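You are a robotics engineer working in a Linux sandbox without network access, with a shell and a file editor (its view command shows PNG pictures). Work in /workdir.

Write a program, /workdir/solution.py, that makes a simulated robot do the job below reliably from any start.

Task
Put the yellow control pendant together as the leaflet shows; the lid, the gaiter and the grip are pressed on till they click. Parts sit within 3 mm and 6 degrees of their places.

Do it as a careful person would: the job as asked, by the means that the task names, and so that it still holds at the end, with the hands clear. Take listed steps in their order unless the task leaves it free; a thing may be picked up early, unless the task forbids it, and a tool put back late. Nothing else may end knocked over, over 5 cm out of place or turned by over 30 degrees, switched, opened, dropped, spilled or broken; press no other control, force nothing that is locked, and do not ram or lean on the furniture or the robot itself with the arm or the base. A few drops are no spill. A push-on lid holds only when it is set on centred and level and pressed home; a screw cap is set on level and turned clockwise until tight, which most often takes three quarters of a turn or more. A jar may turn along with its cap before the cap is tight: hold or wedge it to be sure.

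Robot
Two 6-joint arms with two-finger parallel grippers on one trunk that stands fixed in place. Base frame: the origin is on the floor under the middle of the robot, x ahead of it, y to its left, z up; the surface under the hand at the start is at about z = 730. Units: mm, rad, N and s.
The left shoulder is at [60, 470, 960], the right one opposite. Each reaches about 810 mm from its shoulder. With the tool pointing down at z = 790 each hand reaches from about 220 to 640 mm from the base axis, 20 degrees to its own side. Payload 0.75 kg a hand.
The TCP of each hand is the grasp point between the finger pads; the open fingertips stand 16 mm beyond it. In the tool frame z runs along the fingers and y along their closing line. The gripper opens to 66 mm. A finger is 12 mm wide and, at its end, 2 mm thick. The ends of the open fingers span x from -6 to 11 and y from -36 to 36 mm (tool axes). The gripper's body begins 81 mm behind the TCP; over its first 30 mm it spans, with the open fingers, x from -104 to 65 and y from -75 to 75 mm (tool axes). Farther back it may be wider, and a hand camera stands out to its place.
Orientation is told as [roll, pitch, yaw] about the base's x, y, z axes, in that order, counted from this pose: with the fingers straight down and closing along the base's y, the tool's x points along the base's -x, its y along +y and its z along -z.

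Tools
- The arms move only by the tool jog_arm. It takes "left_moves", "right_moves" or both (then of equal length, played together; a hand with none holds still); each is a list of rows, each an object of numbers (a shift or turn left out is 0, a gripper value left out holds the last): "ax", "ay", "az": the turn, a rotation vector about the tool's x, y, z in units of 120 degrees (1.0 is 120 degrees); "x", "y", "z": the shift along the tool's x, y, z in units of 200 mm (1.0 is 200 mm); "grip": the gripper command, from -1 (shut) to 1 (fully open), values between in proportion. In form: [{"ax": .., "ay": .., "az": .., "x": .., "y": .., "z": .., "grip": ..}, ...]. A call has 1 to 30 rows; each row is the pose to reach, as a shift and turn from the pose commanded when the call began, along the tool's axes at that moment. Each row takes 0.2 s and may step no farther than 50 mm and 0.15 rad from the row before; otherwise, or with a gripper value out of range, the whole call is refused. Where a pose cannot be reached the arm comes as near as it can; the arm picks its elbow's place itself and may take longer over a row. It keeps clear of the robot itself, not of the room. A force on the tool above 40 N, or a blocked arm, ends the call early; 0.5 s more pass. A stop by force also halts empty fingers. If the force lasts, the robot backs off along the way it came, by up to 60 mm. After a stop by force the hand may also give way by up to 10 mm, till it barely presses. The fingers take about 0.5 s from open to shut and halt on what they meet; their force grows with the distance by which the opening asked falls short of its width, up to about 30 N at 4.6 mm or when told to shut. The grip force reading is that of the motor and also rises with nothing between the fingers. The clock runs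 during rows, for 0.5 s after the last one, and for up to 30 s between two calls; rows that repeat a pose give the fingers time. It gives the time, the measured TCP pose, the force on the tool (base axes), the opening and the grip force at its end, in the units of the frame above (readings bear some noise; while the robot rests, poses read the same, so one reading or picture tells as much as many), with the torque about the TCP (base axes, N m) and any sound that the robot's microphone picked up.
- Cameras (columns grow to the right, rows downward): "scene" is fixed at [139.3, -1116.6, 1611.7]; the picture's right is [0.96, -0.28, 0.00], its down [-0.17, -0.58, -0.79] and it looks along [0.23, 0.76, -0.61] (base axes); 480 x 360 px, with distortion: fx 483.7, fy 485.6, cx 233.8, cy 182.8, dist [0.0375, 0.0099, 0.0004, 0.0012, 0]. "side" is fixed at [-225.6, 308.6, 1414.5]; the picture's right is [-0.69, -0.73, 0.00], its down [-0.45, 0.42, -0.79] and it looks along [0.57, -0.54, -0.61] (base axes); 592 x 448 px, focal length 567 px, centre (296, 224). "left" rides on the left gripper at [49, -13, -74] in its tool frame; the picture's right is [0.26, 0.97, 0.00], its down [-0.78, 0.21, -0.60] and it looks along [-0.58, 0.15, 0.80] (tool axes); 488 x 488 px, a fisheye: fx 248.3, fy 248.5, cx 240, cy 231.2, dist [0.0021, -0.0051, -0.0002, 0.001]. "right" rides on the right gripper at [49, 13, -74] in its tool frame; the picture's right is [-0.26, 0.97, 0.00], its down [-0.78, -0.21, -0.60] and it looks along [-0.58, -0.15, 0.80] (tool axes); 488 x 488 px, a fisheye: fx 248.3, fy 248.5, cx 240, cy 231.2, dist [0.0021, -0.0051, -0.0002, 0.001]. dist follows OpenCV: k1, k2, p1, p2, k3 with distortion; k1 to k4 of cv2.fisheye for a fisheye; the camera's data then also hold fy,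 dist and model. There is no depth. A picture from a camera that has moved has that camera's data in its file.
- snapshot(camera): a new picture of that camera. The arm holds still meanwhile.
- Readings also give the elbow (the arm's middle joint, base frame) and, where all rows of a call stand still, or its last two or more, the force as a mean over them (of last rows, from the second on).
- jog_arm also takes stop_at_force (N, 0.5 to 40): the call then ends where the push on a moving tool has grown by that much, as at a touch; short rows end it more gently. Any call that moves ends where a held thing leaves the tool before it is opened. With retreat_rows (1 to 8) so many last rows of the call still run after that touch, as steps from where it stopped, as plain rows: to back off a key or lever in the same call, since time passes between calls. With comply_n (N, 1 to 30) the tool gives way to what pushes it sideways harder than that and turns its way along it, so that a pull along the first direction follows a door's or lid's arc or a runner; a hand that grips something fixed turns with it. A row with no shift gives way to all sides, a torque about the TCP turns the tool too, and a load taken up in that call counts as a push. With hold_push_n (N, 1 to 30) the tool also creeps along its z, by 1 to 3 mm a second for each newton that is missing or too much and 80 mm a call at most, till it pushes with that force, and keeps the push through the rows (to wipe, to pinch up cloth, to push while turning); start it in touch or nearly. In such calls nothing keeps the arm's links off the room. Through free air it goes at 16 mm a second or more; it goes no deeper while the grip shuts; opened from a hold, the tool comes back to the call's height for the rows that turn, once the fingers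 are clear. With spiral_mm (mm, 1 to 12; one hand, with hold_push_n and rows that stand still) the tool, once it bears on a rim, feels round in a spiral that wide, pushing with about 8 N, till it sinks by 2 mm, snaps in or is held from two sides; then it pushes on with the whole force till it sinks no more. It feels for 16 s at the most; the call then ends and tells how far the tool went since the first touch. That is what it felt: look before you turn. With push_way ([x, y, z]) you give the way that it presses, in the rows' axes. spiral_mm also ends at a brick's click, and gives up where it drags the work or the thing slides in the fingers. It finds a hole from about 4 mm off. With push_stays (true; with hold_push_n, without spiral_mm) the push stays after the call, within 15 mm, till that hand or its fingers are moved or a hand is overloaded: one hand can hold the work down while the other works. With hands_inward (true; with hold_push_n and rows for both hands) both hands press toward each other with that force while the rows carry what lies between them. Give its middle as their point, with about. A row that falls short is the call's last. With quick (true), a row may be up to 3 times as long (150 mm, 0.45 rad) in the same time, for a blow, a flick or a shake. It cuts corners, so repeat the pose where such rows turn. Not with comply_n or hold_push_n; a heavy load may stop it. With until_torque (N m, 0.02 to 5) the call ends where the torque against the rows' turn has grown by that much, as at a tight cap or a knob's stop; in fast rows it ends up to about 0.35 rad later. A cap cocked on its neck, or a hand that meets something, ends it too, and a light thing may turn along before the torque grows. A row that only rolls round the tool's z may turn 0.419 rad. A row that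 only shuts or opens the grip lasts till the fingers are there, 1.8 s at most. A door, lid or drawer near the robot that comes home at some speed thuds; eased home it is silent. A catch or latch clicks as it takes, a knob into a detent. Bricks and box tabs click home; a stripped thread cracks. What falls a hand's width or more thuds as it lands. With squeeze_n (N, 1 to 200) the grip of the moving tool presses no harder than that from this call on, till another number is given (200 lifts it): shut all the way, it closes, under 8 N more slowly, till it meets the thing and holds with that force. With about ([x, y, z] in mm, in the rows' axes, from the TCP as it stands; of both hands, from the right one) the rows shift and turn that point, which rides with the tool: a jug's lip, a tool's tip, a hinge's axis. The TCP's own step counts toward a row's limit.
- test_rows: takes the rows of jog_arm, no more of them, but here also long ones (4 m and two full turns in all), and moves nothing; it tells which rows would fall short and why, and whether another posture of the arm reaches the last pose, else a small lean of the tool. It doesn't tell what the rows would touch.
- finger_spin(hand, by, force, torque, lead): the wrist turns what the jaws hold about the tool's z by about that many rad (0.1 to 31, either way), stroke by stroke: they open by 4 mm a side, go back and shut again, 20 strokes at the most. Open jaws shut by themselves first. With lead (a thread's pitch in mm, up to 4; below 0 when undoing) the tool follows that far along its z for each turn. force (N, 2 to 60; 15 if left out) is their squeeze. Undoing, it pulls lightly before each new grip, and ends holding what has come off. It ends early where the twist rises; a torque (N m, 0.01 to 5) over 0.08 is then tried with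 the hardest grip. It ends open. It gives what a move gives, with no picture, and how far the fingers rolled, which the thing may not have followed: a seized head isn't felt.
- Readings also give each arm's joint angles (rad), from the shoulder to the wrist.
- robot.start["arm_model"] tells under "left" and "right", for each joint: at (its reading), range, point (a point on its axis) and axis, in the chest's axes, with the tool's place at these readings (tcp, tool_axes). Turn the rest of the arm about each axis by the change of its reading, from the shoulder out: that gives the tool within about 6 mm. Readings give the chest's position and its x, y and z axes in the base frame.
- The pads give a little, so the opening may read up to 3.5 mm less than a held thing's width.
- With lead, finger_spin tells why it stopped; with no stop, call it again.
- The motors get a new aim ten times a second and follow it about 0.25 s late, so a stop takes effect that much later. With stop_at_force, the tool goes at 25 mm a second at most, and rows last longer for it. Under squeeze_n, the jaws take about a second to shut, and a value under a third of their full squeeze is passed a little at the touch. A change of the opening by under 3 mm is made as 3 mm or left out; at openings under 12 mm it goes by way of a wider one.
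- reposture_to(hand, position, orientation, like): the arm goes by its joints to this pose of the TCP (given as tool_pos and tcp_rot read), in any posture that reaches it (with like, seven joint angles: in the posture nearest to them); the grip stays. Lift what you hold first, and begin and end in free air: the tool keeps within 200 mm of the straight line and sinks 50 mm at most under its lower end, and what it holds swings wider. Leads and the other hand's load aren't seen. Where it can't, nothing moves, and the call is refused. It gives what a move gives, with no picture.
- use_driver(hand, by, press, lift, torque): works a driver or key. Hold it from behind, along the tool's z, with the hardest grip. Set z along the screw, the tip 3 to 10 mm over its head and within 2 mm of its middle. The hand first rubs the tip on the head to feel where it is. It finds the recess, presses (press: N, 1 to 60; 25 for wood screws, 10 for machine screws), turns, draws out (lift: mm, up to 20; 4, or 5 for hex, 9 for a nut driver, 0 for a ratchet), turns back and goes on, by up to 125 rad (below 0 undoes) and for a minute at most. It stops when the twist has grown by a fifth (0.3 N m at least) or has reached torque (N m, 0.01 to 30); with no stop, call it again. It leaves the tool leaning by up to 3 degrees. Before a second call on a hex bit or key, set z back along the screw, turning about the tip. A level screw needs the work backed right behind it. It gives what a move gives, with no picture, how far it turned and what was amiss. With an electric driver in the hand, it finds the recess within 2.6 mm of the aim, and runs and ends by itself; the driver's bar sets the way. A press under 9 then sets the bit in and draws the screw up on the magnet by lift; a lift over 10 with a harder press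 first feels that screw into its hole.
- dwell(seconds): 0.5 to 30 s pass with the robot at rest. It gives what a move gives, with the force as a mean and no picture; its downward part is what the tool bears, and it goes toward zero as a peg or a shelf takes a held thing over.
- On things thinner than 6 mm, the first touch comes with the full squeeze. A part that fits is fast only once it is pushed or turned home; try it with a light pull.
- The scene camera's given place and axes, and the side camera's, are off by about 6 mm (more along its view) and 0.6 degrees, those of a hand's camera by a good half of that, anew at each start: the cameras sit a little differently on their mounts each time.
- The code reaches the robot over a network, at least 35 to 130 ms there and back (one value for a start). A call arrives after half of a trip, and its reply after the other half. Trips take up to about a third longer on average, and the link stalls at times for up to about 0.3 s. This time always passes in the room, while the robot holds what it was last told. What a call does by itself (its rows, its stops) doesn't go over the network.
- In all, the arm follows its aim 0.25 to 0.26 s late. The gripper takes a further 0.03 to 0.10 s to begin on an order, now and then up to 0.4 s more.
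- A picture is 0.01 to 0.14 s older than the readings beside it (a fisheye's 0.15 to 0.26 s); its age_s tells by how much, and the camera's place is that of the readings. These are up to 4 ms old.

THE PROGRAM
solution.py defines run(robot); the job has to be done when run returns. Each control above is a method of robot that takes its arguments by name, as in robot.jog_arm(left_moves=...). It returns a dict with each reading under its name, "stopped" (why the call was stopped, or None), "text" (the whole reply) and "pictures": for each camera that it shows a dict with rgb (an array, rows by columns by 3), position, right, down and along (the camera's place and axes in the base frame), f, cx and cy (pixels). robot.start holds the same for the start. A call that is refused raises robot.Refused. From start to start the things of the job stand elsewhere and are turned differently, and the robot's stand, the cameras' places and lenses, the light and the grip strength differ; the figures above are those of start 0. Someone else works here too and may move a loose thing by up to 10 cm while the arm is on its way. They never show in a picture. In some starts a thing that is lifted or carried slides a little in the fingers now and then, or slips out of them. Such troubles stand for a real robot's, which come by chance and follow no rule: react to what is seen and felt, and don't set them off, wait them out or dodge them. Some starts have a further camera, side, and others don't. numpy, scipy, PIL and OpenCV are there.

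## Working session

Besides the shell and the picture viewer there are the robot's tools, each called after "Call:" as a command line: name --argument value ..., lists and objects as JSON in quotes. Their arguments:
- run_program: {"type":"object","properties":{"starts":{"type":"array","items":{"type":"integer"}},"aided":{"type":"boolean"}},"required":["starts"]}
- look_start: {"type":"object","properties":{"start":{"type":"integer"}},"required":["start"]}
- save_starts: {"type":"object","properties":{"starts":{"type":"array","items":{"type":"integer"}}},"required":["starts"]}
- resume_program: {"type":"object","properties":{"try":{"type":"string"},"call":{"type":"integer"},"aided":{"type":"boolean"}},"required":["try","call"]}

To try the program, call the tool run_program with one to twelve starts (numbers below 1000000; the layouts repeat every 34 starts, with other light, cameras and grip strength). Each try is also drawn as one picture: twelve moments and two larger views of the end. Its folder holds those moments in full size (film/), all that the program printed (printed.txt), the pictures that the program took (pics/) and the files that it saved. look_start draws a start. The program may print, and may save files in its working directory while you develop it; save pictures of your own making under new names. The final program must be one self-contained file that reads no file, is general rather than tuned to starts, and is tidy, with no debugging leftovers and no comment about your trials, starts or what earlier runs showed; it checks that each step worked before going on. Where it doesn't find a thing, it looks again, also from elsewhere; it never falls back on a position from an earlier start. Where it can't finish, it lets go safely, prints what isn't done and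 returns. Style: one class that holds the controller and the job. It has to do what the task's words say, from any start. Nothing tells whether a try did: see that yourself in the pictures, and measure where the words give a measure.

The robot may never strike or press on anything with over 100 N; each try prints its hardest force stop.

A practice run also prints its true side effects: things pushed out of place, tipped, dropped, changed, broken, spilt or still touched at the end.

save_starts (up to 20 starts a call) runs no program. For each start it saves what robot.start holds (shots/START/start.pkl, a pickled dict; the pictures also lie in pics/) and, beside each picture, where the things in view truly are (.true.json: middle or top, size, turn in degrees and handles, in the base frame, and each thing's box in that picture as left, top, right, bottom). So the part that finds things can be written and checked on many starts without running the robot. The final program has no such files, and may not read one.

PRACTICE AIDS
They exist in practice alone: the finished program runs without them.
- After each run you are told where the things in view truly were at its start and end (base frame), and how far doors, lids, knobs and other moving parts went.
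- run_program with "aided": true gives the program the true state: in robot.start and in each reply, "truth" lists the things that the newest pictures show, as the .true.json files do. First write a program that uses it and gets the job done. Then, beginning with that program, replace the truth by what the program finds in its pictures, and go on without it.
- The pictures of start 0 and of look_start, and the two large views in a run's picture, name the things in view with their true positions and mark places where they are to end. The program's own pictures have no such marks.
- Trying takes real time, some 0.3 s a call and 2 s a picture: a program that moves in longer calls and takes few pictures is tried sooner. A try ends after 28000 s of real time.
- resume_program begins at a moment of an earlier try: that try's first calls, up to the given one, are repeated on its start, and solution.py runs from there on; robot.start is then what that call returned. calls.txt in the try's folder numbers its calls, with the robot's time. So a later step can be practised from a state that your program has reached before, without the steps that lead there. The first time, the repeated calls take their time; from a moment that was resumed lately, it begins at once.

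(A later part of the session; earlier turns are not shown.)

```bash
cd /workdir && cat src/c_vision.py src/d_arm.py
```

```text
# ---------------------------------------------------------------- pictures


def tone(rgb):
    """Lightness, redness and yellowness on a log scale."""
    log = np.log(np.asarray(rgb, np.float32) + 10)
    r, g, b = log[..., 0], log[..., 1], log[..., 2]
    return np.stack([(r + g + b) / 3, r - g, g - b], -1)


class Picture:
    """A camera's picture with its lens and its pose in the base frame."""

    def __init__(self, data):
        self.rgb = np.asarray(data["rgb"], np.float32)
        self.focal = np.array([data["f"], data.get("fy", data["f"])])
        self.centre = np.array([data["cx"], data["cy"]])
        self.fisheye = data.get("model") == "fisheye"
        self.dist = np.array(data.get("dist", np.zeros(5)), float)
        axes = np.array([data["right"], data["down"], data["along"]], float).T
        self.pose = frame(data["position"], Rotation.from_matrix(axes).as_matrix())
        self.hidden = np.zeros(self.rgb.shape[:2], np.uint8)

    def pixels(self, points):
        """Pixels of points given in the camera's frame."""
        x, y, z = np.moveaxis(points, -1, 0)
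        if self.fisheye:
            radius = np.hypot(x, y) + 1e-9
            angle = np.arctan2(radius, z)
            scale = angle * np.polyval(np.r_[self.dist[::-1], 1], angle ** 2) / radius
            return np.stack([x * scale, y * scale], -1) * self.focal + self.centre
        x, y = x / np.maximum(z, 1e-3), y / np.maximum(z, 1e-3)
        k1, k2, p1, p2, k3 = self.dist
        r2 = np.minimum(x * x + y * y, 4)
        scale = 1 + r2 * (k1 + r2 * (k2 + r2 * k3))
        bent = [x * scale + 2 * p1 * x * y + p2 * (r2 + 2 * x * x), y * scale + p1 * (r2 + 2 * y * y) + 2 * p2 * x * y]
        return np.stack(bent, -1) * self.focal + self.centre

    def project(self, points):
        return self.pixels(apply(inverse(self.pose), points))

    def rays(self, pixels):
        """Unit directions of pixels, in the base frame."""
        flat = (np.asarray(pixels, float) - self.centre) / self.focal
        if self.fisheye:
            radius = np.linalg.norm(flat, axis=-1, keepdims=True) + 1e-9
            angle = radius
            for _ in range(3):
                angle = radius / np.polyval(np.r_[self.dist[::-1], 1], angle ** 2)
            ways = np.concatenate([flat / radius * np.sin(angle), np.cos(angle)], -1)
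        else:
            ways = np.concatenate([flat, np.ones_like(flat[..., :1])], -1)
            for _ in range(3):
                ways[..., :2] += flat - (self.pixels(ways) - self.centre) / self.focal
        return unit(ways) @ self.pose[:3, :3].T

    def sample(self, pixels, image=None):
        """Interpolated values at an array of pixels."""
        image = self.rgb if image is None else image
        grid = pixels.astype(np.float32).reshape(len(pixels), -1, 2)
        values = cv2.remap(image, grid, None, cv2.INTER_LINEAR, borderMode=cv2.BORDER_REPLICATE)
        return values.reshape(pixels.shape[:-1] + image.shape[2:])

    def hide(self, solids, pose):
        """Mark the pixels that the hand covers."""
        eye = apply(inverse(pose), self.pose[:3, 3])
        for solid in solids:
            ways = unit(solid.corners - eye)
            ahead = unit(ways.mean(0))
            flat = ways / (ways @ ahead)[:, None] @ np.linalg.svd(ahead[None])[2][1:].T
            rim = solid.corners[ConvexHull(flat).vertices]
            rim = np.linspace(rim, np.roll(rim, -1, 0), 10, axis=1).reshape(-1, 3)
            cv2.fillPoly(self.hidden, [(self.project(apply(pose, rim)) * 4).round().astype(np.int32)], 1, shift=2)
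        self.hidden = cv2.dilate(self.hidden, cv2.getStructuringElement(cv2.MORPH_ELLIPSE, (5, 5)))
        self.hidden[HAND_ROW:] = 1

    def shows(self, pixels):
        """Whether pixels lie in the picture and clear of the hand."""
        inside = np.all((pixels > 3) & (pixels < np.array(self.rgb.shape[1::-1]) - 4), -1)
        if self.fisheye:
            inside &= np.linalg.norm((pixels - self.centre) / self.focal, axis=-1) < LENS_RIM
        spots = np.where(inside[..., None], pixels, 0).round().astype(int)
        return inside & (self.hidden[spots[..., 1], spots[..., 0]] == 0)

    @cached_property
    def likeness(self):
        """For each colour, how much each pixel looks like it when set against the table around it."""
        tones, pixels = tone(cv2.GaussianBlur(self.rgb, (0, 0), 0.6)), grid((0, 0), self.rgb.shape[1::-1], 1)
        spots = self.project(lifted(grid(WORK_AREA[0] + 80, WORK_AREA[1] - 160, 4), TABLE_HEIGHT))
        seen = self.sample(spots, tones)[self.shows(spots) & (self.sample(spots, tones)[..., 1] < 0.14)]
        tones -= np.median(seen[seen[:, 0] >= np.percentile(seen[:, 0], 30)], 0) if len(seen) else 0
        plain = (np.all(np.abs(tones) < (0.45, 0.06, 0.1), -1) & self.shows(pixels)).astype(np.float32)[..., None]
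        tones -= cv2.GaussianBlur(tones * plain, (0, 0), 16) / (cv2.GaussianBlur(plain, (0, 0), 16)[..., None] + 0.02)
        likeness = []
        for typical, spread in zip(TONES[:GOLD], TONE_SPREADS):
            misses = (tones - typical) / spread
            misses[..., 0] = np.maximum(misses[..., 0], -misses[..., 0] / 1.7)
            likeness.append(np.exp(-0.5 * np.square(misses).sum(-1)))
        return likeness

    def covered(self, scene):
        """The pixels that the hand or a known thing takes up."""
        pixels = grid((0, 0), self.rgb.shape[1::-1], 2)
        depth = cast(scene, self.pose[:3, 3], self.rays(pixels).reshape(-1, 3))[0].reshape(pixels.shape[:2])
        mask = cv2.dilate(np.isfinite(depth).astype(np.uint8), np.ones((3, 3))) | ~self.shows(pixels)
        return cv2.resize(mask, self.rgb.shape[1::-1], interpolation=cv2.INTER_NEAREST)


class Pattern:
    """Points at which a resting shape shows its colours, and points around it at which the table shows."""

    def __init__(self, solids, stance):
        half = 1.3 * max(norm(apply(stance, solid.middle)[:2]) + solid.radius for solid in solids) + 5
        pitch, eye = half / 110, UP * 1e4
        spots = grid((-half, -half), (half, half), pitch)
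        rays = unit(lifted(spots, 0) - eye).reshape(-1, 3)
        depth, colours, _ = cast([(solids, stance)], eye, rays)
        tops, colours = (eye[2] + rays[:, 2] * depth).reshape(spots.shape[:2]), colours.reshape(spots.shape[:2])
        tops = tops[tuple(ndimage.distance_transform_edt(np.isinf(tops) | (colours == MIRROR), return_indices=True)[1])]
        self.radius = np.linalg.norm(spots[colours != TABLE], axis=1).max()
        self.cell = float(np.clip(self.radius / 24, 2, 5))
        areas = {colour: np.sum(colours == colour) * pitch ** 2 for colour in set(colours.flat) - {TABLE, MIRROR, GOLD}}
        self.shares = {colour: np.sqrt(area) for colour, area in areas.items() if area > 60}
        self.main, self.groups = max(self.shares, key=self.shares.get), {}
        for colour in (TABLE, *self.shares):
            inward = ndimage.distance_transform_edt(colours == colour) * pitch
            chosen = np.abs(inward - 2.2 * self.cell) < pitch if colour == TABLE else inward >= min(0.6 * inward.max(), self.cell)
            points = np.c_[spots[chosen], (tops[chosen] / 1.5 / self.cell).round() * 1.5 * self.cell]
            self.groups[colour] = np.random.default_rng(0).permutation(points)[:36]

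    def match(self, picture, covered, area, turns):
        """The best poses for the shape within an area of the table and a range of turns, each with a score of up to one."""
        pad = int(self.radius / self.cell) + 5
        spots = grid(area[0] - pad * self.cell, area[1] + pad * self.cell, self.cell)
        likeness, size = picture.likeness, np.subtract(spots.shape[:2], 2 * pad)

        @lru_cache(maxsize=None)
        def layer(colour, height):
            rival = self.main if colour == TABLE else TABLE
            odds = likeness[colour] / (likeness[colour] + likeness[rival] + 0.01)
            image = np.where(covered, np.float32(0.7 if colour == TABLE else 0.2), odds)
            values = picture.sample(picture.project(lifted(spots, TABLE_HEIGHT + height)), image)
            if colour == TABLE:
                return np.maximum(values, layer(TABLE, 0)) if 0 < height < 60 else values
            return cv2.dilate(values, np.ones((2, 2))) if self.cell > 2 else values

        def mean(colour, yaw):
            total, points = np.zeros(size, np.float32), self.groups[colour]
            for (x, y, _), height in zip((points @ about_z(yaw).T / self.cell).round().astype(int) + pad, points[:, 2]):
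                total += layer(colour, height)[y:y + size[0], x:x + size[1]]
            return total / len(points)

        best, yaws = np.zeros(size, np.float32), np.zeros(size)
        for yaw in np.arange(*turns, 1.6 * self.cell / self.radius):
            score = mean(TABLE, yaw)
            for colour, share in self.shares.items():
                score *= mean(colour, yaw) ** float(share / sum(self.shares.values()))
            yaws[score > best] = yaw
            best = np.maximum(best, score)
        layer.cache_clear()
        places, found = spots[pad:-pad, pad:-pad], []
        while len(found) < 3 and best.max() > 0.22:
            index = np.unravel_index(best.argmax(), size)
            found.append((float(best[index]), frame([*places[index], TABLE_HEIGHT], yaw=yaws[index])))
            best[np.linalg.norm(places - places[index], axis=-1) < max(12, 0.4 * self.radius)] = 0
        return found


class Outline:
    """The edges of a shape that a picture should show, and where it does show them."""

    def __init__(self, picture, solids, pose, scene=(), spacing=3.0):
        eye = picture.pose[:3, 3]
        local_eye = apply(inverse(pose), eye)
        parts = []
        for solid in solids:
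            pitch = spacing * max(norm(solid.middle - local_eye), 60) / picture.focal[0]
            parts += solid.edges(local_eye, pitch)
        points, tangents = (np.vstack(part) for part in zip(*parts))
        world = apply(pose, points)
        pixels = picture.project(world)
        along = picture.project(apply(pose, points + 0.1 * tangents)) - pixels
        distance = np.linalg.norm(world - eye, axis=1)
        keep = picture.shows(pixels) & (np.linalg.norm(along, axis=1) > 0.025 * picture.focal[0] / distance)
        scene = [(solids, pose), *scene]
        keep[keep] = cast(scene, eye, unit(world[keep] - eye))[0] > distance[keep] - 0.25
        points, pixels, across = points[keep], pixels[keep], unit(along[keep])[:, ::-1] * [1, -1]
        sides = np.vstack([pixels - 0.9 * across, pixels + 0.9 * across])
        _, colour, normal = cast(scene, eye, picture.rays(sides))
        tones = TONES[colour] + np.outer(normal[:, 2].clip(0, 1) - 1, [0.45, 0, 0])
        (colour_a, colour_b), (tone_a, tone_b) = np.split(colour, 2), np.split(tones, 2)
        contrast = (tone_b - tone_a) * TONE_WEIGHT
        crease = colour_a == colour_b
        either_way = np.isin([colour_a, colour_b], (GREY, STEEL)).any(0) & (colour_a != TABLE) & (colour_b != TABLE)
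        contrast[either_way, 0] = 0.101
        keep = (np.linalg.norm(contrast, axis=1) > 0.1) & ~(crease & (colour_a != YELLOW) & (colour_a != GREY))
        keep &= (colour_a != MIRROR) & (colour_b != MIRROR)
        self.picture, self.points, self.pixels, self.across = picture, points[keep], pixels[keep], across[keep]
        self.contrast, self.either_way = contrast[keep], either_way[keep]
        self.trust = (np.where(crease, 0.4, 1.0) * EDGE_TRUST[[colour_a, colour_b]].min(0))[keep]
        self.found, self.weight = self.pixels, self.trust

    def search(self, pose, reach):
        """Look across each edge, up to reach pixels from where the pose puts it."""
        pixels = self.picture.project(apply(pose, self.points))
        offsets = np.arange(-2 * round(reach) - 7, 2 * round(reach) + 8) / 2
        spots = pixels[:, None] + offsets[None, :, None] * self.across[:, None]
        along = self.across[:, None, ::-1] * [1, -1]
        profile = sum(self.picture.sample(spots + k * along) for k in (-1, 0, 1)) / 3
        tones = tone(profile) * TONE_WEIGHT
        change = (tones[:, 6:] - tones[:, :-6])[:, 2:-2]
        change[self.either_way, :, 0] = np.abs(change[self.either_way, :, 0])
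        size = np.linalg.norm(self.contrast, axis=1)
        match = np.einsum("nkc,nc->nk", change, self.contrast / size[:, None])
        match = np.clip(match / np.minimum(size, 0.35)[:, None], 0, None) ** 0.7
        match *= np.clip(np.einsum("nkc,nc->nk", unit(change), unit(self.contrast)), 0, 1)
        match *= self.picture.shows(spots[:, 5:-5])
        best = (match * np.exp(-0.5 * (offsets[5:-5] / reach) ** 2)).argmax(1)
        rows = np.arange(len(best))
        way = unit(profile[rows, best + 8] - profile[rows, best + 2])
        slope = np.einsum("nkc,nc->nk", profile[:, 2:] - profile[:, :-2], way)
        window = best[:, None] + 4 + np.arange(-3, 4)
        peak = window[rows, slope[rows[:, None], window].argmax(1)]
        before, top, after = (slope[rows, peak + k] for k in (-1, 0, 1))
        fine = np.clip((before - after) / (2 * np.minimum(before + after - 2 * top, -1e-3)), -1, 1)
        self.found = pixels + (offsets[peak + 1] + fine / 2)[:, None] * self.across
        self.quality = np.clip((match[rows, best] - 0.25) / 0.5, 0, 1)
        self.weight = self.trust * self.quality

    def misses(self, pose):
        return np.sum((self.picture.project(apply(pose, self.points)) - self.found) * self.across, 1)

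    def agreement(self, pose):
        """The share of the edges that lie where the pose puts them."""
        return float(np.sum(self.weight * (np.abs(self.misses(pose)) < 1.1)) / (self.trust.sum() + 4))


def fit_shape(picture, solids, guess, spread, scene=(), reaches=(6, 4, 2.5, 1.5), start=None):
    """Move a shape till its edges match a picture; spread tells how sure the guess is, in its own axes.

    Gives the pose, the share of edges that agree, and the information matrix.
    """
    spread = np.asarray(spread, float)
    prior = np.diag(spread ** -2.0) if spread.ndim == 1 else spread
    pose, nudges = guess if start is None else start, np.diag([0.02] * 3 + [2e-4] * 3)
    for reach in reaches:
        outline = Outline(picture, solids, pose, scene)
        if len(outline.points) < 8:
            return guess, 0.0, prior
        outline.search(pose, reach)
        for scale in np.geomspace(reach / 2, max(reach / 5, 0.45), 4):
            miss = outline.misses(pose)
            rates = np.stack([(outline.misses(pose @ step(n)) - miss) / n.sum() for n in nudges], 1)
            weight = outline.weight / (1 + (miss / scale) ** 2) ** 2 / EDGE_NOISE ** 2
            information = rates.T @ (weight[:, None] * rates) + prior
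            pose = pose @ step(-np.linalg.solve(information, rates.T @ (weight * miss) + prior @ gap(guess, pose)))
    return pose, outline.agreement(pose), information


# ---------------------------------------------------------------- arms

JOINT_LIMITS = np.array([(-2.9, 2.9), (-1.7, 1.208), (0.48, 2.85), (-2.55, 2.55), (0.25, 2.13), (-2.92, 2.92)])
MOUNT_SPREAD = np.array([3, 3, 3, 0.008, 0.008, 0.008])
OFFSET_SPREAD = 0.03
WRIST_REACH = 599.0


class Arm:
    """What is known of one arm: its links, its readings, their errors and the seat of its camera."""

    def __init__(self, side, start):
        model = start["arm_model"][side]
        shoulder, elbow, wrist = np.array(model["point"])[[1, 3, 5]]
        self.side, self.shoulder = side, shoulder + start["chest position"]
        self.upper, self.fore, self.hand = norm(elbow - shoulder), norm(wrist - elbow), norm(model["tcp"] - wrist)
        self.crank = np.arcsin(np.cross(UP, unit(elbow - shoulder)) @ model["axis"][1]) - model["at"][1]
        self.offsets, self.sightings, self.load = np.zeros(6), [], None
        self.read(start)
        self.aim = self.reading + self.sag(self.reading)
        self.mount = inverse(self.forward(self.reading)) @ Picture(start["pictures"][side]).pose
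        self.finger_sighting = inverse(self.mount), np.diag(1 / MOUNT_SPREAD)
        self.elbow_way = 1

    def read(self, reply):
        axes = Rotation.from_euler("xyz", reply[self.side + "_tcp_rot"]).as_matrix() @ TOOL_DOWN
        self.reading = self.solve(frame(reply[self.side + "_tool_pos"], axes))
        self.opening = reply[self.side + "_grip_width"]
        self.force = np.array(reply.get(self.side + "_mean force", reply[self.side + "_ft_force"]))

    @property
    def angles(self):
        return self.reading + self.error(self.reading)

    @property
    def pose(self):
        return self.forward(self.angles)

    def forward(self, q):
        """The tool's pose at some joint angles."""
        waist = about_z(q[0])
        forearm = waist @ about_y(q[1] + q[2])
        axes = forearm @ about_z(q[3]) @ about_y(q[4]) @ about_z(q[5])
        elbow = self.shoulder + self.upper * (waist @ about_y(q[1] + self.crank))[:, 2]
        return frame(elbow + self.fore * forearm[:, 2] + self.hand * axes[:, 2], axes)

    def solve(self, pose):
        """The joint angles of a pose; out of reach they are those of the stretched arm."""
        x, y, z = pose[:3, 3] - self.hand * pose[:3, 2] - self.shoulder
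        cosine = (x * x + y * y + z * z - self.upper ** 2 - self.fore ** 2) / (2 * self.upper * self.fore)
        bend = np.arccos(min(1, max(-1, cosine)))
        rise = np.arctan2(self.fore * np.sin(bend), self.upper + self.fore * np.cos(bend))
        arm = np.arctan2(y, x), np.arctan2(np.hypot(x, y), z) - rise - self.crank, bend + self.crank
        wrist = (about_z(arm[0]) @ about_y(arm[1] + arm[2])).T @ pose[:3, :3]
        return np.array([*arm, np.arctan2(wrist[1, 2], wrist[0, 2]), np.arccos(min(1, max(-1, wrist[2, 2]))),
                         np.arctan2(wrist[2, 1], -wrist[2, 0])])

    def room(self, q):
        """How far the nearest joint is from the end of its range."""
        reading = q - self.offsets
        return float(min((reading - JOINT_LIMITS[:, 0]).min(), (JOINT_LIMITS[:, 1] - reading).min()))

    def spare(self, pose):
        """How much farther out than a pose the arm could reach."""
        x, y, z = apply(pose, [0, 0, -self.hand]) - self.shoulder
        return float(np.sqrt(max(WRIST_REACH ** 2 - z * z, 0)) - np.hypot(x, y))

    def nearest(self, pose, inward=0.0):
        """The joint angles of a pose, drawn toward the shoulder as far as it is out of reach, or farther."""
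        way = unit((apply(pose, [0, 0, -self.hand]) - self.shoulder) * [1, 1, 0])
        return self.solve(shifted(pose, way * min(self.spare(pose), -inward)))

    def rates(self, q):
        """How the tool's point moves with each joint."""
        place = self.forward(q)[:3, 3]
        return np.stack([(self.forward(q + 1e-4 * e)[:3, 3] - place) / 1e-4 for e in np.eye(6)], 1)

    def wrist(self, q):
        return apply(self.forward(q), [0, 0, -self.hand])

    def stretch(self, q):
        """The level distance from the shoulder to the wrist."""
        return self.upper * np.sin(q[1] + self.crank) + self.fore * np.sin(q[1] + q[2])

    def error(self, q):
        """By how much the joints truly stand beyond their readings; the shoulder bends as the arm stretches."""
        return self.offsets + [0, 2.5e-5 * (self.stretch(q) - 500), 0, 0, 0, 0]

    def sag(self, q):
        """By how much the joints' aims must lead them to bear the arm's weight."""
        return np.array([0, -4.3e-5 * self.stretch(q), -0.009, 0, 0, 0])

    def play(self, q):
        """By how much the joints' aims must lead them to overcome friction."""
        return np.array([0.003, 2.5e-5 * self.stretch(q), 0.008, 0.0035, 0.0035, 0.0035])

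    def misfits(self, change, case):
        """How badly the sightings agree with a change to the offsets and the camera's seat."""
        mount, (seen, sure) = self.mount @ step(change[6:]), self.finger_sighting
        misses = [(self.offsets + change[:6]) / OFFSET_SPREAD, sure @ gap(seen, inverse(mount))]
        for reading, seen, sure in self.sightings:
            camera = self.forward(reading + self.error(reading) + change[:6]) @ mount
            misses.append(sure @ gap(seen, inverse(camera) @ case))
        return np.concatenate(misses)
```

```bash
cd /workdir && cat eng.py lg.sh ed.py
```

```text
import glob,time
_src=''.join(open(_f).read() for _f in sorted(glob.glob('/workdir/src/*.py')))
import os,linecache
_fn='/workdir/_all.py'; linecache.cache[_fn]=(len(_src),None,_src.splitlines(True),_fn)
exec(compile(_src,_fn,'exec'))
np.set_printoptions(precision=2,suppress=True,linewidth=200)
def _fmt(a):
    if isinstance(a,(float,np.floating)): return '%.3g'%a if abs(a)<10 else '%.1f'%a
    return str(a)
import builtins
LOG=[None]
def tolog():
    LOG[0]=open('log.txt','w',buffering=1)
def log(*a,**k): builtins.print(*a,file=LOG[0],**k)
def print(*a,**k): log(*a,**k)
PendantJob.note=lambda self,*a: log('[%s]'%getattr(self,'reply',{}).get('time',0),*map(_fmt,a))
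import dv,pickle
def wrap(angle, period=2*np.pi): return (angle+period/2)%period-period/2
def levelled(pose): return frame(pose[:3,3],yaw=heading(pose))
def draw(pic,items,s=2,scene=(),gam=0.8,box=None):
    im=np.clip(255*(dv.up(pic.rgb,s).clip(0,255)/255.)**gam,0,255).astype(np.uint8)
    for k,(sol,T) in enumerate(items):
        o=Outline(pic,sol,T,[x for j,x in enumerate(items) if j!=k]+list(scene))
        if not len(o.points): continue
        o.search(T,1.5); m=o.misses(T)
        for u,mm,w in zip(o.pixels,m,o.quality):
            cv2.circle(im,(int(round(((u[0]+.5)*s-.5)*8)),int(round(((u[1]+.5)*s-.5)*8))),7,(0,255,0) if abs(mm)<0.8 and w>0.3 else (255,0,255),-1,cv2.LINE_AA,3)
    if box is not None: im=im[box[1]*s:box[3]*s,box[0]*s:box[2]*s]
    return im[::-1,::-1] if pic.fisheye else im
def tpose(t): return frame([t['centre'][0],t['centre'][1],t['foot_top_z'][0]],yaw=np.radians(t['yaw']))
def thing(e,n,i=0): return [t for t in e if t['name']==n][i]
def simple_mask(pic):
    d=(pic.rgb.max(2)<62).astype(np.uint8)
    d=cv2.morphologyEx(d,cv2.MORPH_OPEN,np.ones((5,5)))
    n,l=cv2.connectedComponents(d); m=(l==l[2,2])|(l==l[485,2])|(l==l[485,485])|(l==l[2,485])
    return cv2.dilate(m.astype(np.uint8),np.ones((5,5)))
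def multifit(model,par,free,views,rounds=(4,3,2,1.5,1.5),spread=(5,5,5,.1,.1,.1),verbose=True):
    """views: list of [pic,pose,scene]; fits the poses and the model's free dims."""
    par=dict(par)
    for reach in rounds:
        sol=model(**par); H=np.zeros((len(free),)*2); g=np.zeros(len(free)); ag=[]
        for v in views:
            pic,T,scene=v[:3]
            T,a,inf=fit_shape(pic,sol,T,spread,scene,reaches=(reach,)); v[1]=T; ag.append(a)
            if not free: continue
            o=Outline(pic,sol,T,scene)
            if len(o.points)<8: continue
            o.search(T,reach); m=o.misses(T)
            w=o.weight/(1+(m/max(.5,reach/4))**2)**2
            J=np.stack([(o.misses(T@step(n))-m)/n.sum() for n in np.diag([.02]*3+[2e-4]*3)],1)
            eye=apply(inverse(T),pic.pose[:3,3]); K=[]
            from scipy.spatial import cKDTree
            def allp(sl):
                out=[]
                for s0,s1 in zip(sol,sl):
                    e=s1.edges(eye,0.1); out+= [x[0] for x in e]
                return np.vstack(out)
            P0=allp(sol); t0=cKDTree(P0); q0=P0[t0.query(o.points)[1]]
            def pr(P): return np.sum(pic.project(apply(T,P))*o.across,1)
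            for f in free:
                p2=dict(par); p2[f]+=0.25; P1=allp(model(**p2)); q1=P1[cKDTree(P1).query(q0)[1]]
                K.append((pr(q1)-pr(q0))/0.25)
            K=np.array(K).T; K[np.abs(K)<0.15]=0
            A=J.T@(w[:,None]*J)+np.diag(np.array(spread,float)**-2.)*.8; B=J.T@(w[:,None]*K)
            H+=K.T@(w[:,None]*K)-B.T@np.linalg.solve(A,B); g+=K.T@(w*m)-B.T@np.linalg.solve(A,J.T@(w*m))
        if free:
            d=-np.linalg.solve(H+np.eye(len(free))*1,g); sd=np.sqrt(np.diag(np.linalg.inv(H+np.eye(len(free))*1)))
            for f,x in zip(free,d): par[f]+=float(np.clip(x,-1.5,1.5))
        if verbose: print(reach,'agree %.2f'%np.mean(ag),{f:round(par[f],2) for f in free})
    if free and verbose: print('sd',dict(zip(free,sd.round(2).tolist())))
    return par
def aspic(d):
    p=Picture.__new__(Picture); p.__dict__=dict(d); p.rgb=p.rgb.astype(np.float32); return p
def gam(im,g=.75,top=255.): return np.clip(255*(np.clip(im,0,255)/top)**g,0,255).astype(np.uint8)
def crop(p,P,half,size=300,img=None,s=1):
    u=p.project(np.array(P,float)); r=max(8,half*p.focal[0]/norm(P-p.pose[:3,3]))
    k=size/(2*r); M=np.array([[-k,0,size/2+k*u[0]],[0,-k,size/2+k*u[1]]])
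    return cv2.warpAffine(gam(p.rgb),M,(size,size),flags=cv2.INTER_CUBIC),M
def show(p,items,P,half,size=300,scene=()):
    im,M=crop(p,P,half,size)
    for k,(sol,T) in enumerate(items):
        o=Outline(p,sol,T,[x for j,x in enumerate(items) if j!=k]+list(scene),spacing=2)
        if not len(o.points): continue
        o.search(T,1.5); m=o.misses(T)
        for u,mm,w in zip(o.pixels@M[:,:2].T+M[:,2],m,o.quality):
            cv2.circle(im,(int(u[0]*8),int(u[1]*8)),8,(0,255,0) if abs(mm)<0.8 and w>0.3 else (255,0,255),-1,cv2.LINE_AA,3)
    return im
NAMES={'slot grommet':GROMMET,'damper ring':DAMPER,'joystick board':BOARD,'rubber keypad':KEYPAD,'lid gasket':GASKET,'pendant lid':LID,'stick gaiter':GAITER,'clamp collar':COLLAR,'stick grip':GRIP,'pendant case':CASE,'wooden board rest':REST,'pendant leaflet':LEAFLET}
def fill(J,tr):
    for t in tr:
        if t['name'] in NAMES:
            for th in J.things:
                if th.kind is NAMES[t['name']] and th.pose is None: th.pose=tpose(t); break
class Spy:
    """counts calls, prints sounds, stops and truth changes"""
    def __init__(s,robot,n=0): s.robot=robot; s.start=robot.start; s.Refused=robot.Refused; s.n=n; s.pics=0; s.last={}; s.truth=robot.start.get('truth')
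    def __getattr__(s,name):
        f=getattr(s.robot,name)
        def g(**k):
            s.n+=1; r=f(**k)
            if r.get('stopped'): print('   STOP',s.n,r['stopped'])
            for l in r.get('text','').splitlines():
                if re.search('sound|click|thud|heard|microph',l,re.I): print('   SOUND',s.n,l[:200])
            for h in ('left','right'):
                w=r.get(h+'_grip_width')
                if w is not None and name=='jog_arm' and 'grip' not in (k.get(h+'_moves') or [{}])[0] and abs(w-s.last.get(h,w))>.3: print('   WIDTH',s.n,h,s.last[h],'->',w,r[h+'_grasp_force'],'t',r['time'])
                if w is not None: s.last[h]=w
            if name=='snapshot':
                s.pics+=1
                if r.get('truth'): s.truth=r['truth']
            return r
        return g
import re
def true_seats(J,names=None):
    tr=J.robot.truth
    if not tr: return
    try: J.robot.case=tpose(thing(tr,'pendant case'))
    except Exception: pass
    for t in tr:
        if t['name'] in NAMES and NAMES[t['name']].grasps and (names is None or NAMES[t['name']] in names):
            print('   TRUE',t['name'],apply(inverse(J.robot.case),t['centre']),'yaw',wrap(t['yaw']-np.degrees(heading(J.robot.case)),360),'tilt',t['tilt'],t['foot_top_z'])
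def checkpoint(J,name):
    r=J.robot; J.robot=None
    for t in J.things: t.kind=t.kind.name
    pickle.dump((J,r.n),open(f'ck_{name}.pkl','wb')); KINDS={k.name:k for k in NAMES.values()}
    for t in J.things: t.kind=KINDS[t.kind]
    J.robot=r; print('CHECKPOINT',name,'call',r.n)
def restore(robot,f):
    J,n=pickle.load(open(f,'rb')); KINDS={k.name:k for k in NAMES.values()}
    for t in J.things: t.kind=KINDS[t.kind]
    J.robot=Spy(robot,n); return J
_fit=fit_shape; _count=[0]
def overlays(on=True):
    def fit(picture,solids,guess,spread,scene=(),*a,**k):
        r=_fit(picture,solids,guess,spread,scene,*a,**k)
        if picture.fisheye:
            P=apply(r[0],np.mean([s.middle for s in solids],0)); half=max(22,1.15*max(norm(apply(r[0],s.middle)-P)+s.radius*.8 for s in solids))
            im=show(picture,[(solids,r[0])],P,min(half,norm(P-picture.pose[:3,3])*.85),330,scene); _count[0]+=1
            cv2.putText(im,'%d: %.2f'%(_count[0],r[1]),(4,16),0,.5,(255,255,255),1); dv.save('f%03d.jpg'%_count[0],im); print('  fit#%d'%_count[0],end=' ')
        return r
    globals()['fit_shape']=fit if on else _fit

def axes(az,tilt,yaw): return about_z(az)@about_y(-tilt)@about_z(yaw-az)@TOOL_DOWN

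def versus(J,th,pose=None):
    """truth beside an estimate (pose given) or in the case's frame"""
    tr=getattr(J.robot,'known',None)
    if not tr: return ''
    c=[t for k,t in tr.items() if NAMES.get(t['name']) is th.kind]
    if not c: return 'no truth'
    if pose is not None:
        P=apply(pose,[0,0,th.kind.height/2]); t=min(c,key=lambda t:norm(P-t['centre']))
        return 'err %s yaw %.0f tilt %d/%d'%(np.round(P-t['centre']),wrap(np.degrees(heading(pose))-t['yaw'],360/th.kind.symmetry if th.kind is not CASE else 360),np.degrees(lean(pose)),t['tilt'])
    C=[t for t in tr.values() if t['name']=='pendant case']
    if not C: return 'no case'
    C=tpose(C[0]); G=(inverse(J.case.pose)@th.goal)[:3,3]+[0,0,th.kind.height/2]
    t=min(c,key=lambda t:norm(apply(inverse(C),t['centre'])-G))
    return 'TRUE %s yaw %.0f tilt %d at %s'%(np.round(apply(inverse(C),t['centre'])-G,1),wrap(t['yaw']-np.degrees(heading(C)),360/th.kind.symmetry),t['tilt'],t['centre'])
PendantJob.versus=versus
class Spy2(Spy):
    def __init__(s,robot,n=0):
        Spy.__init__(s,robot,n); s.known={}; s.learn(robot.start.get('truth'))
    def learn(s,tr):
        used=set()
        for t in sorted(tr or [],key=lambda t:min([norm(np.subtract(t['centre'],u['centre'])) for u in s.known.values() if u['name']==t['name']] or [0])):
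            if t['name'] not in NAMES: continue
            keys=[k for k,u in s.known.items() if u['name']==t['name'] and k not in used]
            k=min(keys,key=lambda k:norm(np.subtract(t['centre'],s.known[k]['centre'])),default=None)
            twin=t['name'] in('slot grommet','damper ring') and sum(u['name']==t['name'] for u in s.known.values())<2
            if k is None or twin and norm(np.subtract(t['centre'],s.known[k]['centre']))>3: k=len(s.known)
            else:
                u=s.known[k]; J=getattr(s,'job',None); held=J and any(a.load and NAMES[t['name']] is a.load.thing.kind for a in J.arms)
                if not held and (norm(np.subtract(t['centre'],u['centre']))>2.5 or abs(t['tilt']-u['tilt'])>3): print('   MOVED',t['name'],u['centre'],u['yaw'],u['tilt'],'->',t['centre'],t['yaw'],t['tilt'])
            s.known[k]=t; used.add(k)
    def __getattr__(s,name):
        if name in('job','known'): raise AttributeError(name)
        g=Spy.__getattr__(s,name)
        def h(**k):
            r=g(**k)
            if name=='snapshot':
                s.learn(r.get('truth')); print('   pic',s.pics,'call',s.n)
            return r
        return h
def checkpoint(J,name):
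    r=J.robot; J.robot=None; reply=J.reply; J.reply={'time':reply['time']}; T=set(J.things+J.parts)
    for t in T: t.kind=t.kind.name
    pickle.dump((J,r.n,r.known),open(f'ck_{name}.pkl','wb')); KINDS={k.name:k for k in NAMES.values()}
    for t in T: t.kind=KINDS[t.kind]
    J.robot=r; J.reply=reply; print('CHECKPOINT',name,'call',r.n)
def restore(robot,f):
    J,n,known=pickle.load(open(f,'rb')); KINDS={k.name:k for k in NAMES.values()}
    for t in set(J.things+J.parts):
        t.kind=KINDS[t.kind]; t.holds=Thing(t.kind).holds
        if t is not J.case: t.solids=list(t.kind.solids)
    J.robot=Spy2(robot,n); J.robot.known=known; J.robot.job=J; return J
def dev_run(robot,resume=None,stop=99):
    import traceback
    tolog()
    if resume: J=restore(robot,resume); J.get_ready=lambda:None
    else: J=PendantJob(Spy2(robot)); J.robot.job=J
    cls=PendantJob; fit=cls.fit; look=cls.look; K=[0]
    def fit2(s,th):
        if th not in s.things: return
        i=s.parts.index(th); g=s.__dict__.pop('get_ready',None); checkpoint(s,i)
        if i>=stop: raise Trouble('dev stop')
        print('=====',i,th.kind.name,'cpu %.0f'%time.process_time()); return fit(s,th)
    def look2(s,arm):
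        p=look(s,arm); K[0]+=1
        d=dict(p.__dict__); d['rgb']=cv2.imencode('.png',p.rgb.astype(np.uint8))[1]; d['hidden']=np.packbits(p.hidden)
        pickle.dump(dict(pic=d,tool=arm.pose,side=arm.side,opening=arm.opening,load=arm.load and (arm.load.thing.kind.name,arm.load.pose),
             things=[(t.kind.name,t.pose) for t in s.things],placed=[(t.kind.name,t.goal) for t in s.parts if t not in s.things],truth=list(s.robot.known.values())),open('p%03d.pkl'%s.robot.pics,'wb'))
        return p
    cls.fit=fit2; cls.look=look2
    try: J.run()
    except Exception: print(traceback.format_exc()); builtins.print('CRASH',traceback.format_exc()[-300:])
    L=open('log.txt').read().splitlines()
    builtins.print('\n'.join(l.split(' TRUE')[0][:100].replace('TROUBLE ','') for l in L if re.search('TROUBLE|Stopped|put together|withdrawing',l))[:420],'cpu %.0f'%time.process_time())
def loadp(run,i):
    d=sorted(glob.glob(f'/workdir/runs/{run}*'))[-1]; D=pickle.load(open(f'{d}/p{i:03d}.pkl','rb')); q=D['pic']
    q['rgb']=cv2.imdecode(q['rgb'],1); q['hidden']=np.unpackbits(q['hidden']).reshape(488,488); D['pic']=aspic(q); return D
KINDS={k.name:k for k in NAMES.values()}
#!/bin/bash
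# lg.sh RUNGLOB FROM TO : log of parts FROM..TO
f=$(ls -d runs/$1* | tail -1)/log.txt
awk -v a=$2 -v b=${3:-$2} '/^=====/{k=$2} k!="" && k>=a && k<=b' $f | grep -v -E "^   pic|CHECKPOINT" | sed -E 's/ +/ /g; s/\[ /[/g; s/Grasp\(point=//; s/heading=//; s/, cost.*seats=[A-Za-z]*\)//; s/([0-9]\.[0-9])[0-9]+/\1/g' | cut -c1-150
def sub(f,a,b,n=1):
    f='/workdir/src/'+f if '/' not in f and f[1]=='_' else f
    s=open(f).read(); assert a in s,(f,a); open(f,'w').write(s.replace(a,b) if n==0 else s.replace(a,b,n))
def between(f,a,b,new):
    f='/workdir/src/'+f; s=open(f).read(); i=s.index(a); j=s.index(b,i) if b else len(s); open(f,'w').write(s[:i]+new+s[j:])
```

```bash
cd /workdir && ls runs | tail -20 && ./lg.sh 030 6 8 | head -150
```

```text
020_start54
020_start55
020_start58
020_start61
021_start0
022_start22
022_start3
023_start22
024_start22
025_start22
026_start22
027_start103
027_start105
027_start106
027_start107
027_start108
027_start109
028_start22
029_start105
030_start105
===== 6 gasket cpu 1
[415.8] PLAN gasket left 1.4 (0, 0, 0.5), 1.5, width=54 10.0 [276.0 -72.2 ]
[415.8] travel right [330. -330. 950.] 1 30.0
[421.4] travel left [475.2 169.3 787.2] 1 30.0
[426.6] locate gasket 0.9 0.9 [-0.6 -1.1 1.7 -0.5 9.3 -0.2]
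[434.7] at grasp [1.1 -0.5 -0.1] [-2.4 1.1 1.2]
[438.3] closed 25.3 9.1 [2.3 -0.5 -0.1] [-1.3 0.5 1.2]
[439.6] load 0.9 [-0.1 0.2 0.3 5.0 -8.9 -4.8] 25.3
[439.6] travel left [277.9 -69.2 770.8] 3 22.8
[443.4] load 0.9 [0.2 0.0 -0.2 4.4 3.5 0.3] 25.3
[450.3] aside [-0.1 -0.1 1.1] [-2.8 5.2 3.9]
[453.0] PLAN gasket right 0.5 (0, 0, 0.5), 1.5, width=54 0 None
[453.0] travel left [330. 300. 950.] 1 30.0
[459.2] travel right [277.0 -70.8 773.7 ] 1 30.0
 MOVED lid gasket [276.0, -74.0, 756.0] -120.0 0 -> [277.0, -74.0, 732.0] -119.0 0
[463.6] locate gasket 0.9 0.9 [0.2 -3.2 0.8 -1.0 6.7 1.1]
[471.8] at grasp [1.1 -1.1 -1.1] [-1.9 -4.7 6.3]
[476.1] closed 25.6 8.5 [1.5 0.5 -1.0] [-0.6 -2.1 3. ]
[477.5] load 0.9 [0.6 -0.2 -0.1 -2.5 6.6 -0.0] 25.4
[477.5] travel right [398.2 -131.5 861.8] 2 30.0
[480.4] load 0.8 [0.5 0. -0.0 -3.4 1.1 -0.2] 25.4
[480.4] locate case 0.7 0.7 [-0.2 0.0 -0.8 -0.0 0.9 3.3]
[485.3] load 0.8 [0.1 0. -0.0 -0.8 -0.4 0.2] 25.4
[485.3] locate case 0.7 0.7 [0.1 -0.0 0.5 -0.3 0.0 -2.1]
[493.5] lined up [-0.0 -0.1 71.9] [2.2 3.7 1.4]
 WIDTH 278 right 25.4 -> 50.2 15.8 t 495.1
[495.1] down 40 [-0.3 -0.5 39.3] [0.1 -0.3 1. ] 50.2
 WIDTH 279 right 50.2 -> 53.3 10.3 t 497.2
[497.2] down 12 [-0.1 -0.5 12.3] [-0.7 -0.4 1. ] 53.3
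[497.2] load 0.8 [-0.6 -0.0 0.9 1.7 5.7 0.6] 53.3
[497.2] locate case 0.6 0.6 [0.2 -0.4 0.0 -0.3 -0.1 -1.8]
[499.5] down 6 [-1.3 -1.2 5.4] [-0.3 -0.9 1.1] 53.3
[500.5] step 1.4 [-1.4 -1.0 5.0] [-3.5 -3.6 6. ] 53.3
[506.6] wiggle 6 [-0.4 0.2 4.6] [-0.1 -1. 4.5] 53.3
[507.6] step 1.4 [-0.3 0.3 4.7] [0. -1.9 4.1] 53.3
[513.8] wiggle 5 [-0.6 0.2 1.4] [0.1 -1.5 0.2] 53.3
[514.8] step 1.4 [-0.5 0.2 1.4] [0.3 -1.9 -0.4] 53.3
[514.8] load 0.8 [-0.7 -0.0 -0.5 4.9 -8.6 -0.4] 53.3
[514.8] end [-0.6 -0.4 0.9]
[519.8] locate case 0.7 0.7 [-0.0 0.3 0.1 1.6 -0.5 1.2]
[519.8] SEAT gasket 0.9 [-0.4 0.0 -0.7 5.1 -13.2 1.8 ] TRUE [1. 0.2 0.4] yaw 0 tilt 0 at [397.0, -133.0, 776.0]
[519.8] TROUBLE the gasket lies askew TRUE [1. 0.2 0.4] yaw 0 tilt 0 at [397.0, -133.0, 776.0]
[519.8] PLAN gasket right 0.5 (0, 0, 0.5), 1.5, width=54 0 None
[519.8] travel right [398.3 -132.7 817.7] 1 30.0
[524.3] locate gasket 0.9 0.9 [0.0 0.1 0.6 12.1 13.8 -1.7]
[532.8] at grasp [0.2 0.6 -1.3] [-1. 0.1 0.4]
[534.6] closed 54.1 9.4 [0.5 0.8 -1.8] [-0.1 -0.6 1.4]
[535.8] load 0.9 [-0.0 -0.3 0.5 1.8 -3.4 -1.4] 54.1
 WIDTH 302 right 54.1 -> 53.4 8.4 t 537.0
[537.0] load 0.7 [3.8 0.0 -0.3 4.1 91.4 -1.5] 53.4
[537.0] locate case 0.5 0.5 [0. -0.3 -0.0 -2.8 -0.4 0.2]
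[539.4] down 6 [0.1 3.3 9.7] [3.9 3.8 -0.5] 53.4
[540.4] step 1.4 [0.1 3.3 9.5] [2.6 2.6 -1.5] 53.4
[546.5] wiggle 6 [-0.1 3.4 8.1] [3. 4.1 -3.2] 53.4
[547.5] step 1.4 [-0.0 3.4 8.2] [1.7 1.9 -1.9] 53.4
[553.7] wiggle 5 [-0.0 3.3 8.2] [2.5 2. -1.7] 53.4
[554.7] step 0.7 [-0.0 3.3 8.2] [2.2 1.8 -0.7] 53.4
[560.8] wiggle 4 [-0.0 3.2 9.2] [3.4 3.2 -1.8] 53.4
[561.8] step 0.7 [-0.0 3.2 9.3] [2.7 0.6 -0.4] 53.4
[568.0] wiggle 3 [-0.1 3.3 8.8] [1.1 0.6 0. ] 53.4
[569.0] step 0.7 [-0.1 3.3 8.7] [1.3 1.4 -1.1] 53.4
[575.1] wiggle 2 [-1.0 3.2 9.3] [0.2 1.1 -0.8] 53.4
[576.2] step 0.7 [-0.9 3.2 9.3] [-0.4 -0.8 -0.4] 53.4
[582.4] wiggle 1 [-0.5 3.5 8.2] [1.7 0.1 0.7] 53.4
[583.4] step 1.4 [-0.5 3.4 8.1] [0.5 0.3 0.1] 53.4
[589.6] wiggle 0 [-0.5 2.8 8.0] [0.8 -0.3 0.5] 53.4
[590.6] step 0.7 [-0.5 2.7 7.9] [1.1 0.5 1.3] 53.4
 MOVED lid gasket [397.0, -133.0, 785.0] -101.0 5 -> [397.0, -134.0, 776.0] -101.0 0
[595.3] locate case 0.7 0.7 [-0.3 0.5 -0.0 3.0 1.7 0.5]
[595.3] SEAT gasket 0.9 [-0.3 -0.0 -0.0 1.3 -0.0 2.1] TRUE [-0. 0. 0.4] yaw 0 tilt 0 at [397.0, -134.0, 776.0]
===== 7 lid cpu 12
[595.3] PLAN lid right 1.3 (30, 0, 6.3), 1.5, width=54 19.0 None
[595.3] travel right [274.7 97.5 787.0] 1 30.0
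[603.3] locate lid 0.8 0.8 [2.4 3.9 -2.5 0.7 -7.1 -2.5]
[618.8] at grasp [0.5 -1.1 -0.1] [-0.9 -3. 1.6]
[620.2] closed 53.1 24.9 [0.9 0.2 -0.1 ] [-0.6 -1.8 1.3 ]
[621.6] load 0.8 [-1.7 -0.4 0.4 -1.0 -6.6 5.1] 53.1
[621.6] travel right [336.2 -83.8 864.8] 1 30.0
[628.1] load 0.8 [0.2 0.5 0.1 -0.2 3.8 -16.8 ] 53.1
[628.1] locate case 0.8 0.8 [0.3 -0.3 -0.4 -1.1 1.7 -2.2]
[645.0] load 0.7 [-0.0 -0.0 0.0 2.2 -2.7 0.4] 53.1
[645.0] locate case 0.6 0.6 [0.4 -0.4 -0.3 0.9 -0.0 0.6]
[660.2] lined up [0.1 0.4 13.6] [-1.8 1.1 -1.0]
[661.2] down 9 [0.1 0.4 9.4] [-0.8 -0.4 0.8] 53.1
[662.2] step 1.4 [-0.0 0.3 8.9] [0.1 -0.1 2.1] 53.1
[668.4] wiggle 6 [-0.6 -0.9 4.4 ] [2.5 0.3 0.3] 53.1
[669.3] step 1.4 [-0.6 -0.9 4.3 ] [0.2 -1.1 0.6] 53.1
[675.5] wiggle 5 [-0.7 -0.9 3.2 ] [1.4 0.2 1.2] 53.1
[676.5] step 1.4 [-0.7 -0.9 3.1 ] [1.4 1.3 2.3] 53.1
[679.2] press 12 [0.1 -0.2 -0.5 ] [1.8 -3.0 0.5] [1. -0.3 14.5] 53.1
[680.8] press 20 [0.2 -0.2 -1.2 ] [1.1 -1.9 2.3] [0. -1.6 20.2] 53.1
 SOUND 363 heard: snap
[682.4] press 26 [0.7 -0.1 -1.7] [2.1 -2.9 2.4] [1.1 1.9 25.6] 53.1
[683.8] eased [0.1 0.0 -1.7] [3.2 3.3 6. ]
[683.8] load 0.7 [0.0 0.0 -0.0 6.9 -13.6 3.6] 53.1
[683.8] end [-0.6 -0.7 1.3]
[689.0] locate case 0.7 0.7 [-0.1 0.0 0.8 -0.3 -0.7 2.8]
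[689.0] SEAT lid 0.8 [-0.7 -0. 0.5 -3.5 -11.4 0.3] TRUE [-0. 0. 0.3] yaw 0 tilt 0 at [397.0, -134.0, 779.0]
===== 8 gaiter cpu 16
[689.0] PLAN gaiter right -0.2 (0, 0, 28.5), 0, width=14 0 None
[689.0] travel right [506.6 -236.7 804.3] 1 22.0
[697.2] locate gaiter 0.9 0.9 [-0.8 0.1 0.0 -0.2 0.0 -47.9]
[705.6] at grasp [0.4 -0.6 0.4] [0.4 -0.1 0.7]
[707.8] closed 12.5 14.4 [0.3 -0.2 1.1] [-0.5 -0.4 5.0]
[709.1] load 0.9 [-0.1 0.4 0.8 9.4 2.6 0.1] 12.5
[709.1] travel right [406.5 -100.3 888.8] 2 30.0
[712.2] load 0.9 [-0.0 0.0 0.4 -8.4 -0.5 0.0] 12.5
[712.2] locate case 0.7 0.7 [-1.1 0.7 0.1 -1.1 -2.8 -0.9]
[719.4] load 0.9 [0.0 0.0 0.2 -3.8 -0.9 -0.0] 12.5
[719.4] locate case 0.8 0.8 [0.3 -0.0 0.4 -0.4 -1.3 0.1]
[722.0] lined up [0.2 -0.1 55.7] [-2.1 7.0 -3.3]
[723.2] down 40 [1.3 0.4 40.2] [0.8 0.3 0. ] 12.5
[724.4] down 32 [-0.8 -0.4 30.8 ] [0.1 -1.3 1.1] 12.5
[725.4] down 26 [-0.5 0.1 27.3] [0.4 -0.2 0.8] 12.5
[726.3] step 1.4 [-0.0 0.8 25.4 ] [0.4 0.7 0.4] 12.5
[727.3] step 1.4 [-0.2 0.6 24.0] [-0.1 0.5 0.5] 12.5
[728.3] step 1.4 [-0.0 0.9 23.3] [1.4 -0.2 0.3] 12.5
[729.2] step 1.4 [0.0 0.6 22.5] [-0.2 -0.5 1. ] 12.5
[730.2] step 1.4 [-0.1 0.0 20.6 ] [0.4 -0.7 2.3] 12.5
[731.2] step 1.4 [-0.0 0.0 20.3] [-0.2 -1.1 2.6] 12.5
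[737.4] wiggle 6 [-3.5 -0.4 14.7 ] [-1. -1. -0.1] 12.5
[738.4] step 3 [-2.9 -0.3 13.1 ] [-1.1 -1.4 0.7] 12.5
[739.3] step 3 [-1.7 0.3 12.0] [0. 0.4 0.7] 12.5
[745.5] wiggle 5 [-1.5 -0.1 9.1] [0.2 0.8 1. ] 12.5
[746.5] step 3 [-1.1 0.3 8.8] [-1.1 -0.5 1.5] 12.5
[752.6] wiggle 4 [-4.2 -0.3 5.9] [-1.6 -1.1 -0.4] 12.5
[753.6] step 3 [-2.9 0.2 4.7] [-1.1 -0.8 1.9] 12.5
[754.6] step 1.4 [-2.8 0.2 4.7] [-2.1 -2.1 3.6] 12.5
[760.8] wiggle 3 [-0.5 -0.4 2.1] [1.4 -1. 2.9] 12.5
[761.8] step 1.4 [-0.6 -0.4 2.2 ] [2.9 0.1 3. ] 12.5
[764.5] press 12 [-0.1 -0.2 -0.0] [2.1 0.8 2.0] [1.6 -0.3 13.2] 12.2
[766.1] press 20 [-0.1 -0.4 -0.2] [0.7 1.0 -1.8] [1.8 0.1 20.7] 12.2
 SOUND 410 heard: snap
[767.6] press 26 [0.2 -0.9 -1.0] [-0.3 1.0 -1.6 ] [3.9 2.2 26.1] 12.2
[769.0] eased [0.1 -0.7 -1.0] [1.1 -0.8 -0.3]
[769.0] load 0.9 [-0.0 0.1 0.1 3.4 0.8 0.0] 12.2
[769.0] end [-0.1 -0.7 1.1]
[773.9] locate case 0.8 0.8 [-0.3 -0.0 0.2 -0.4 0.5 -1.0]
[773.9] SEAT gaiter 0.9 [-0.8 0.0 0.3 -1.9 6.4 -0. ] TRUE [-0.3 -0.2 1.1] yaw 6 tilt 0 at [404.0, -99.0, 800.0]
```

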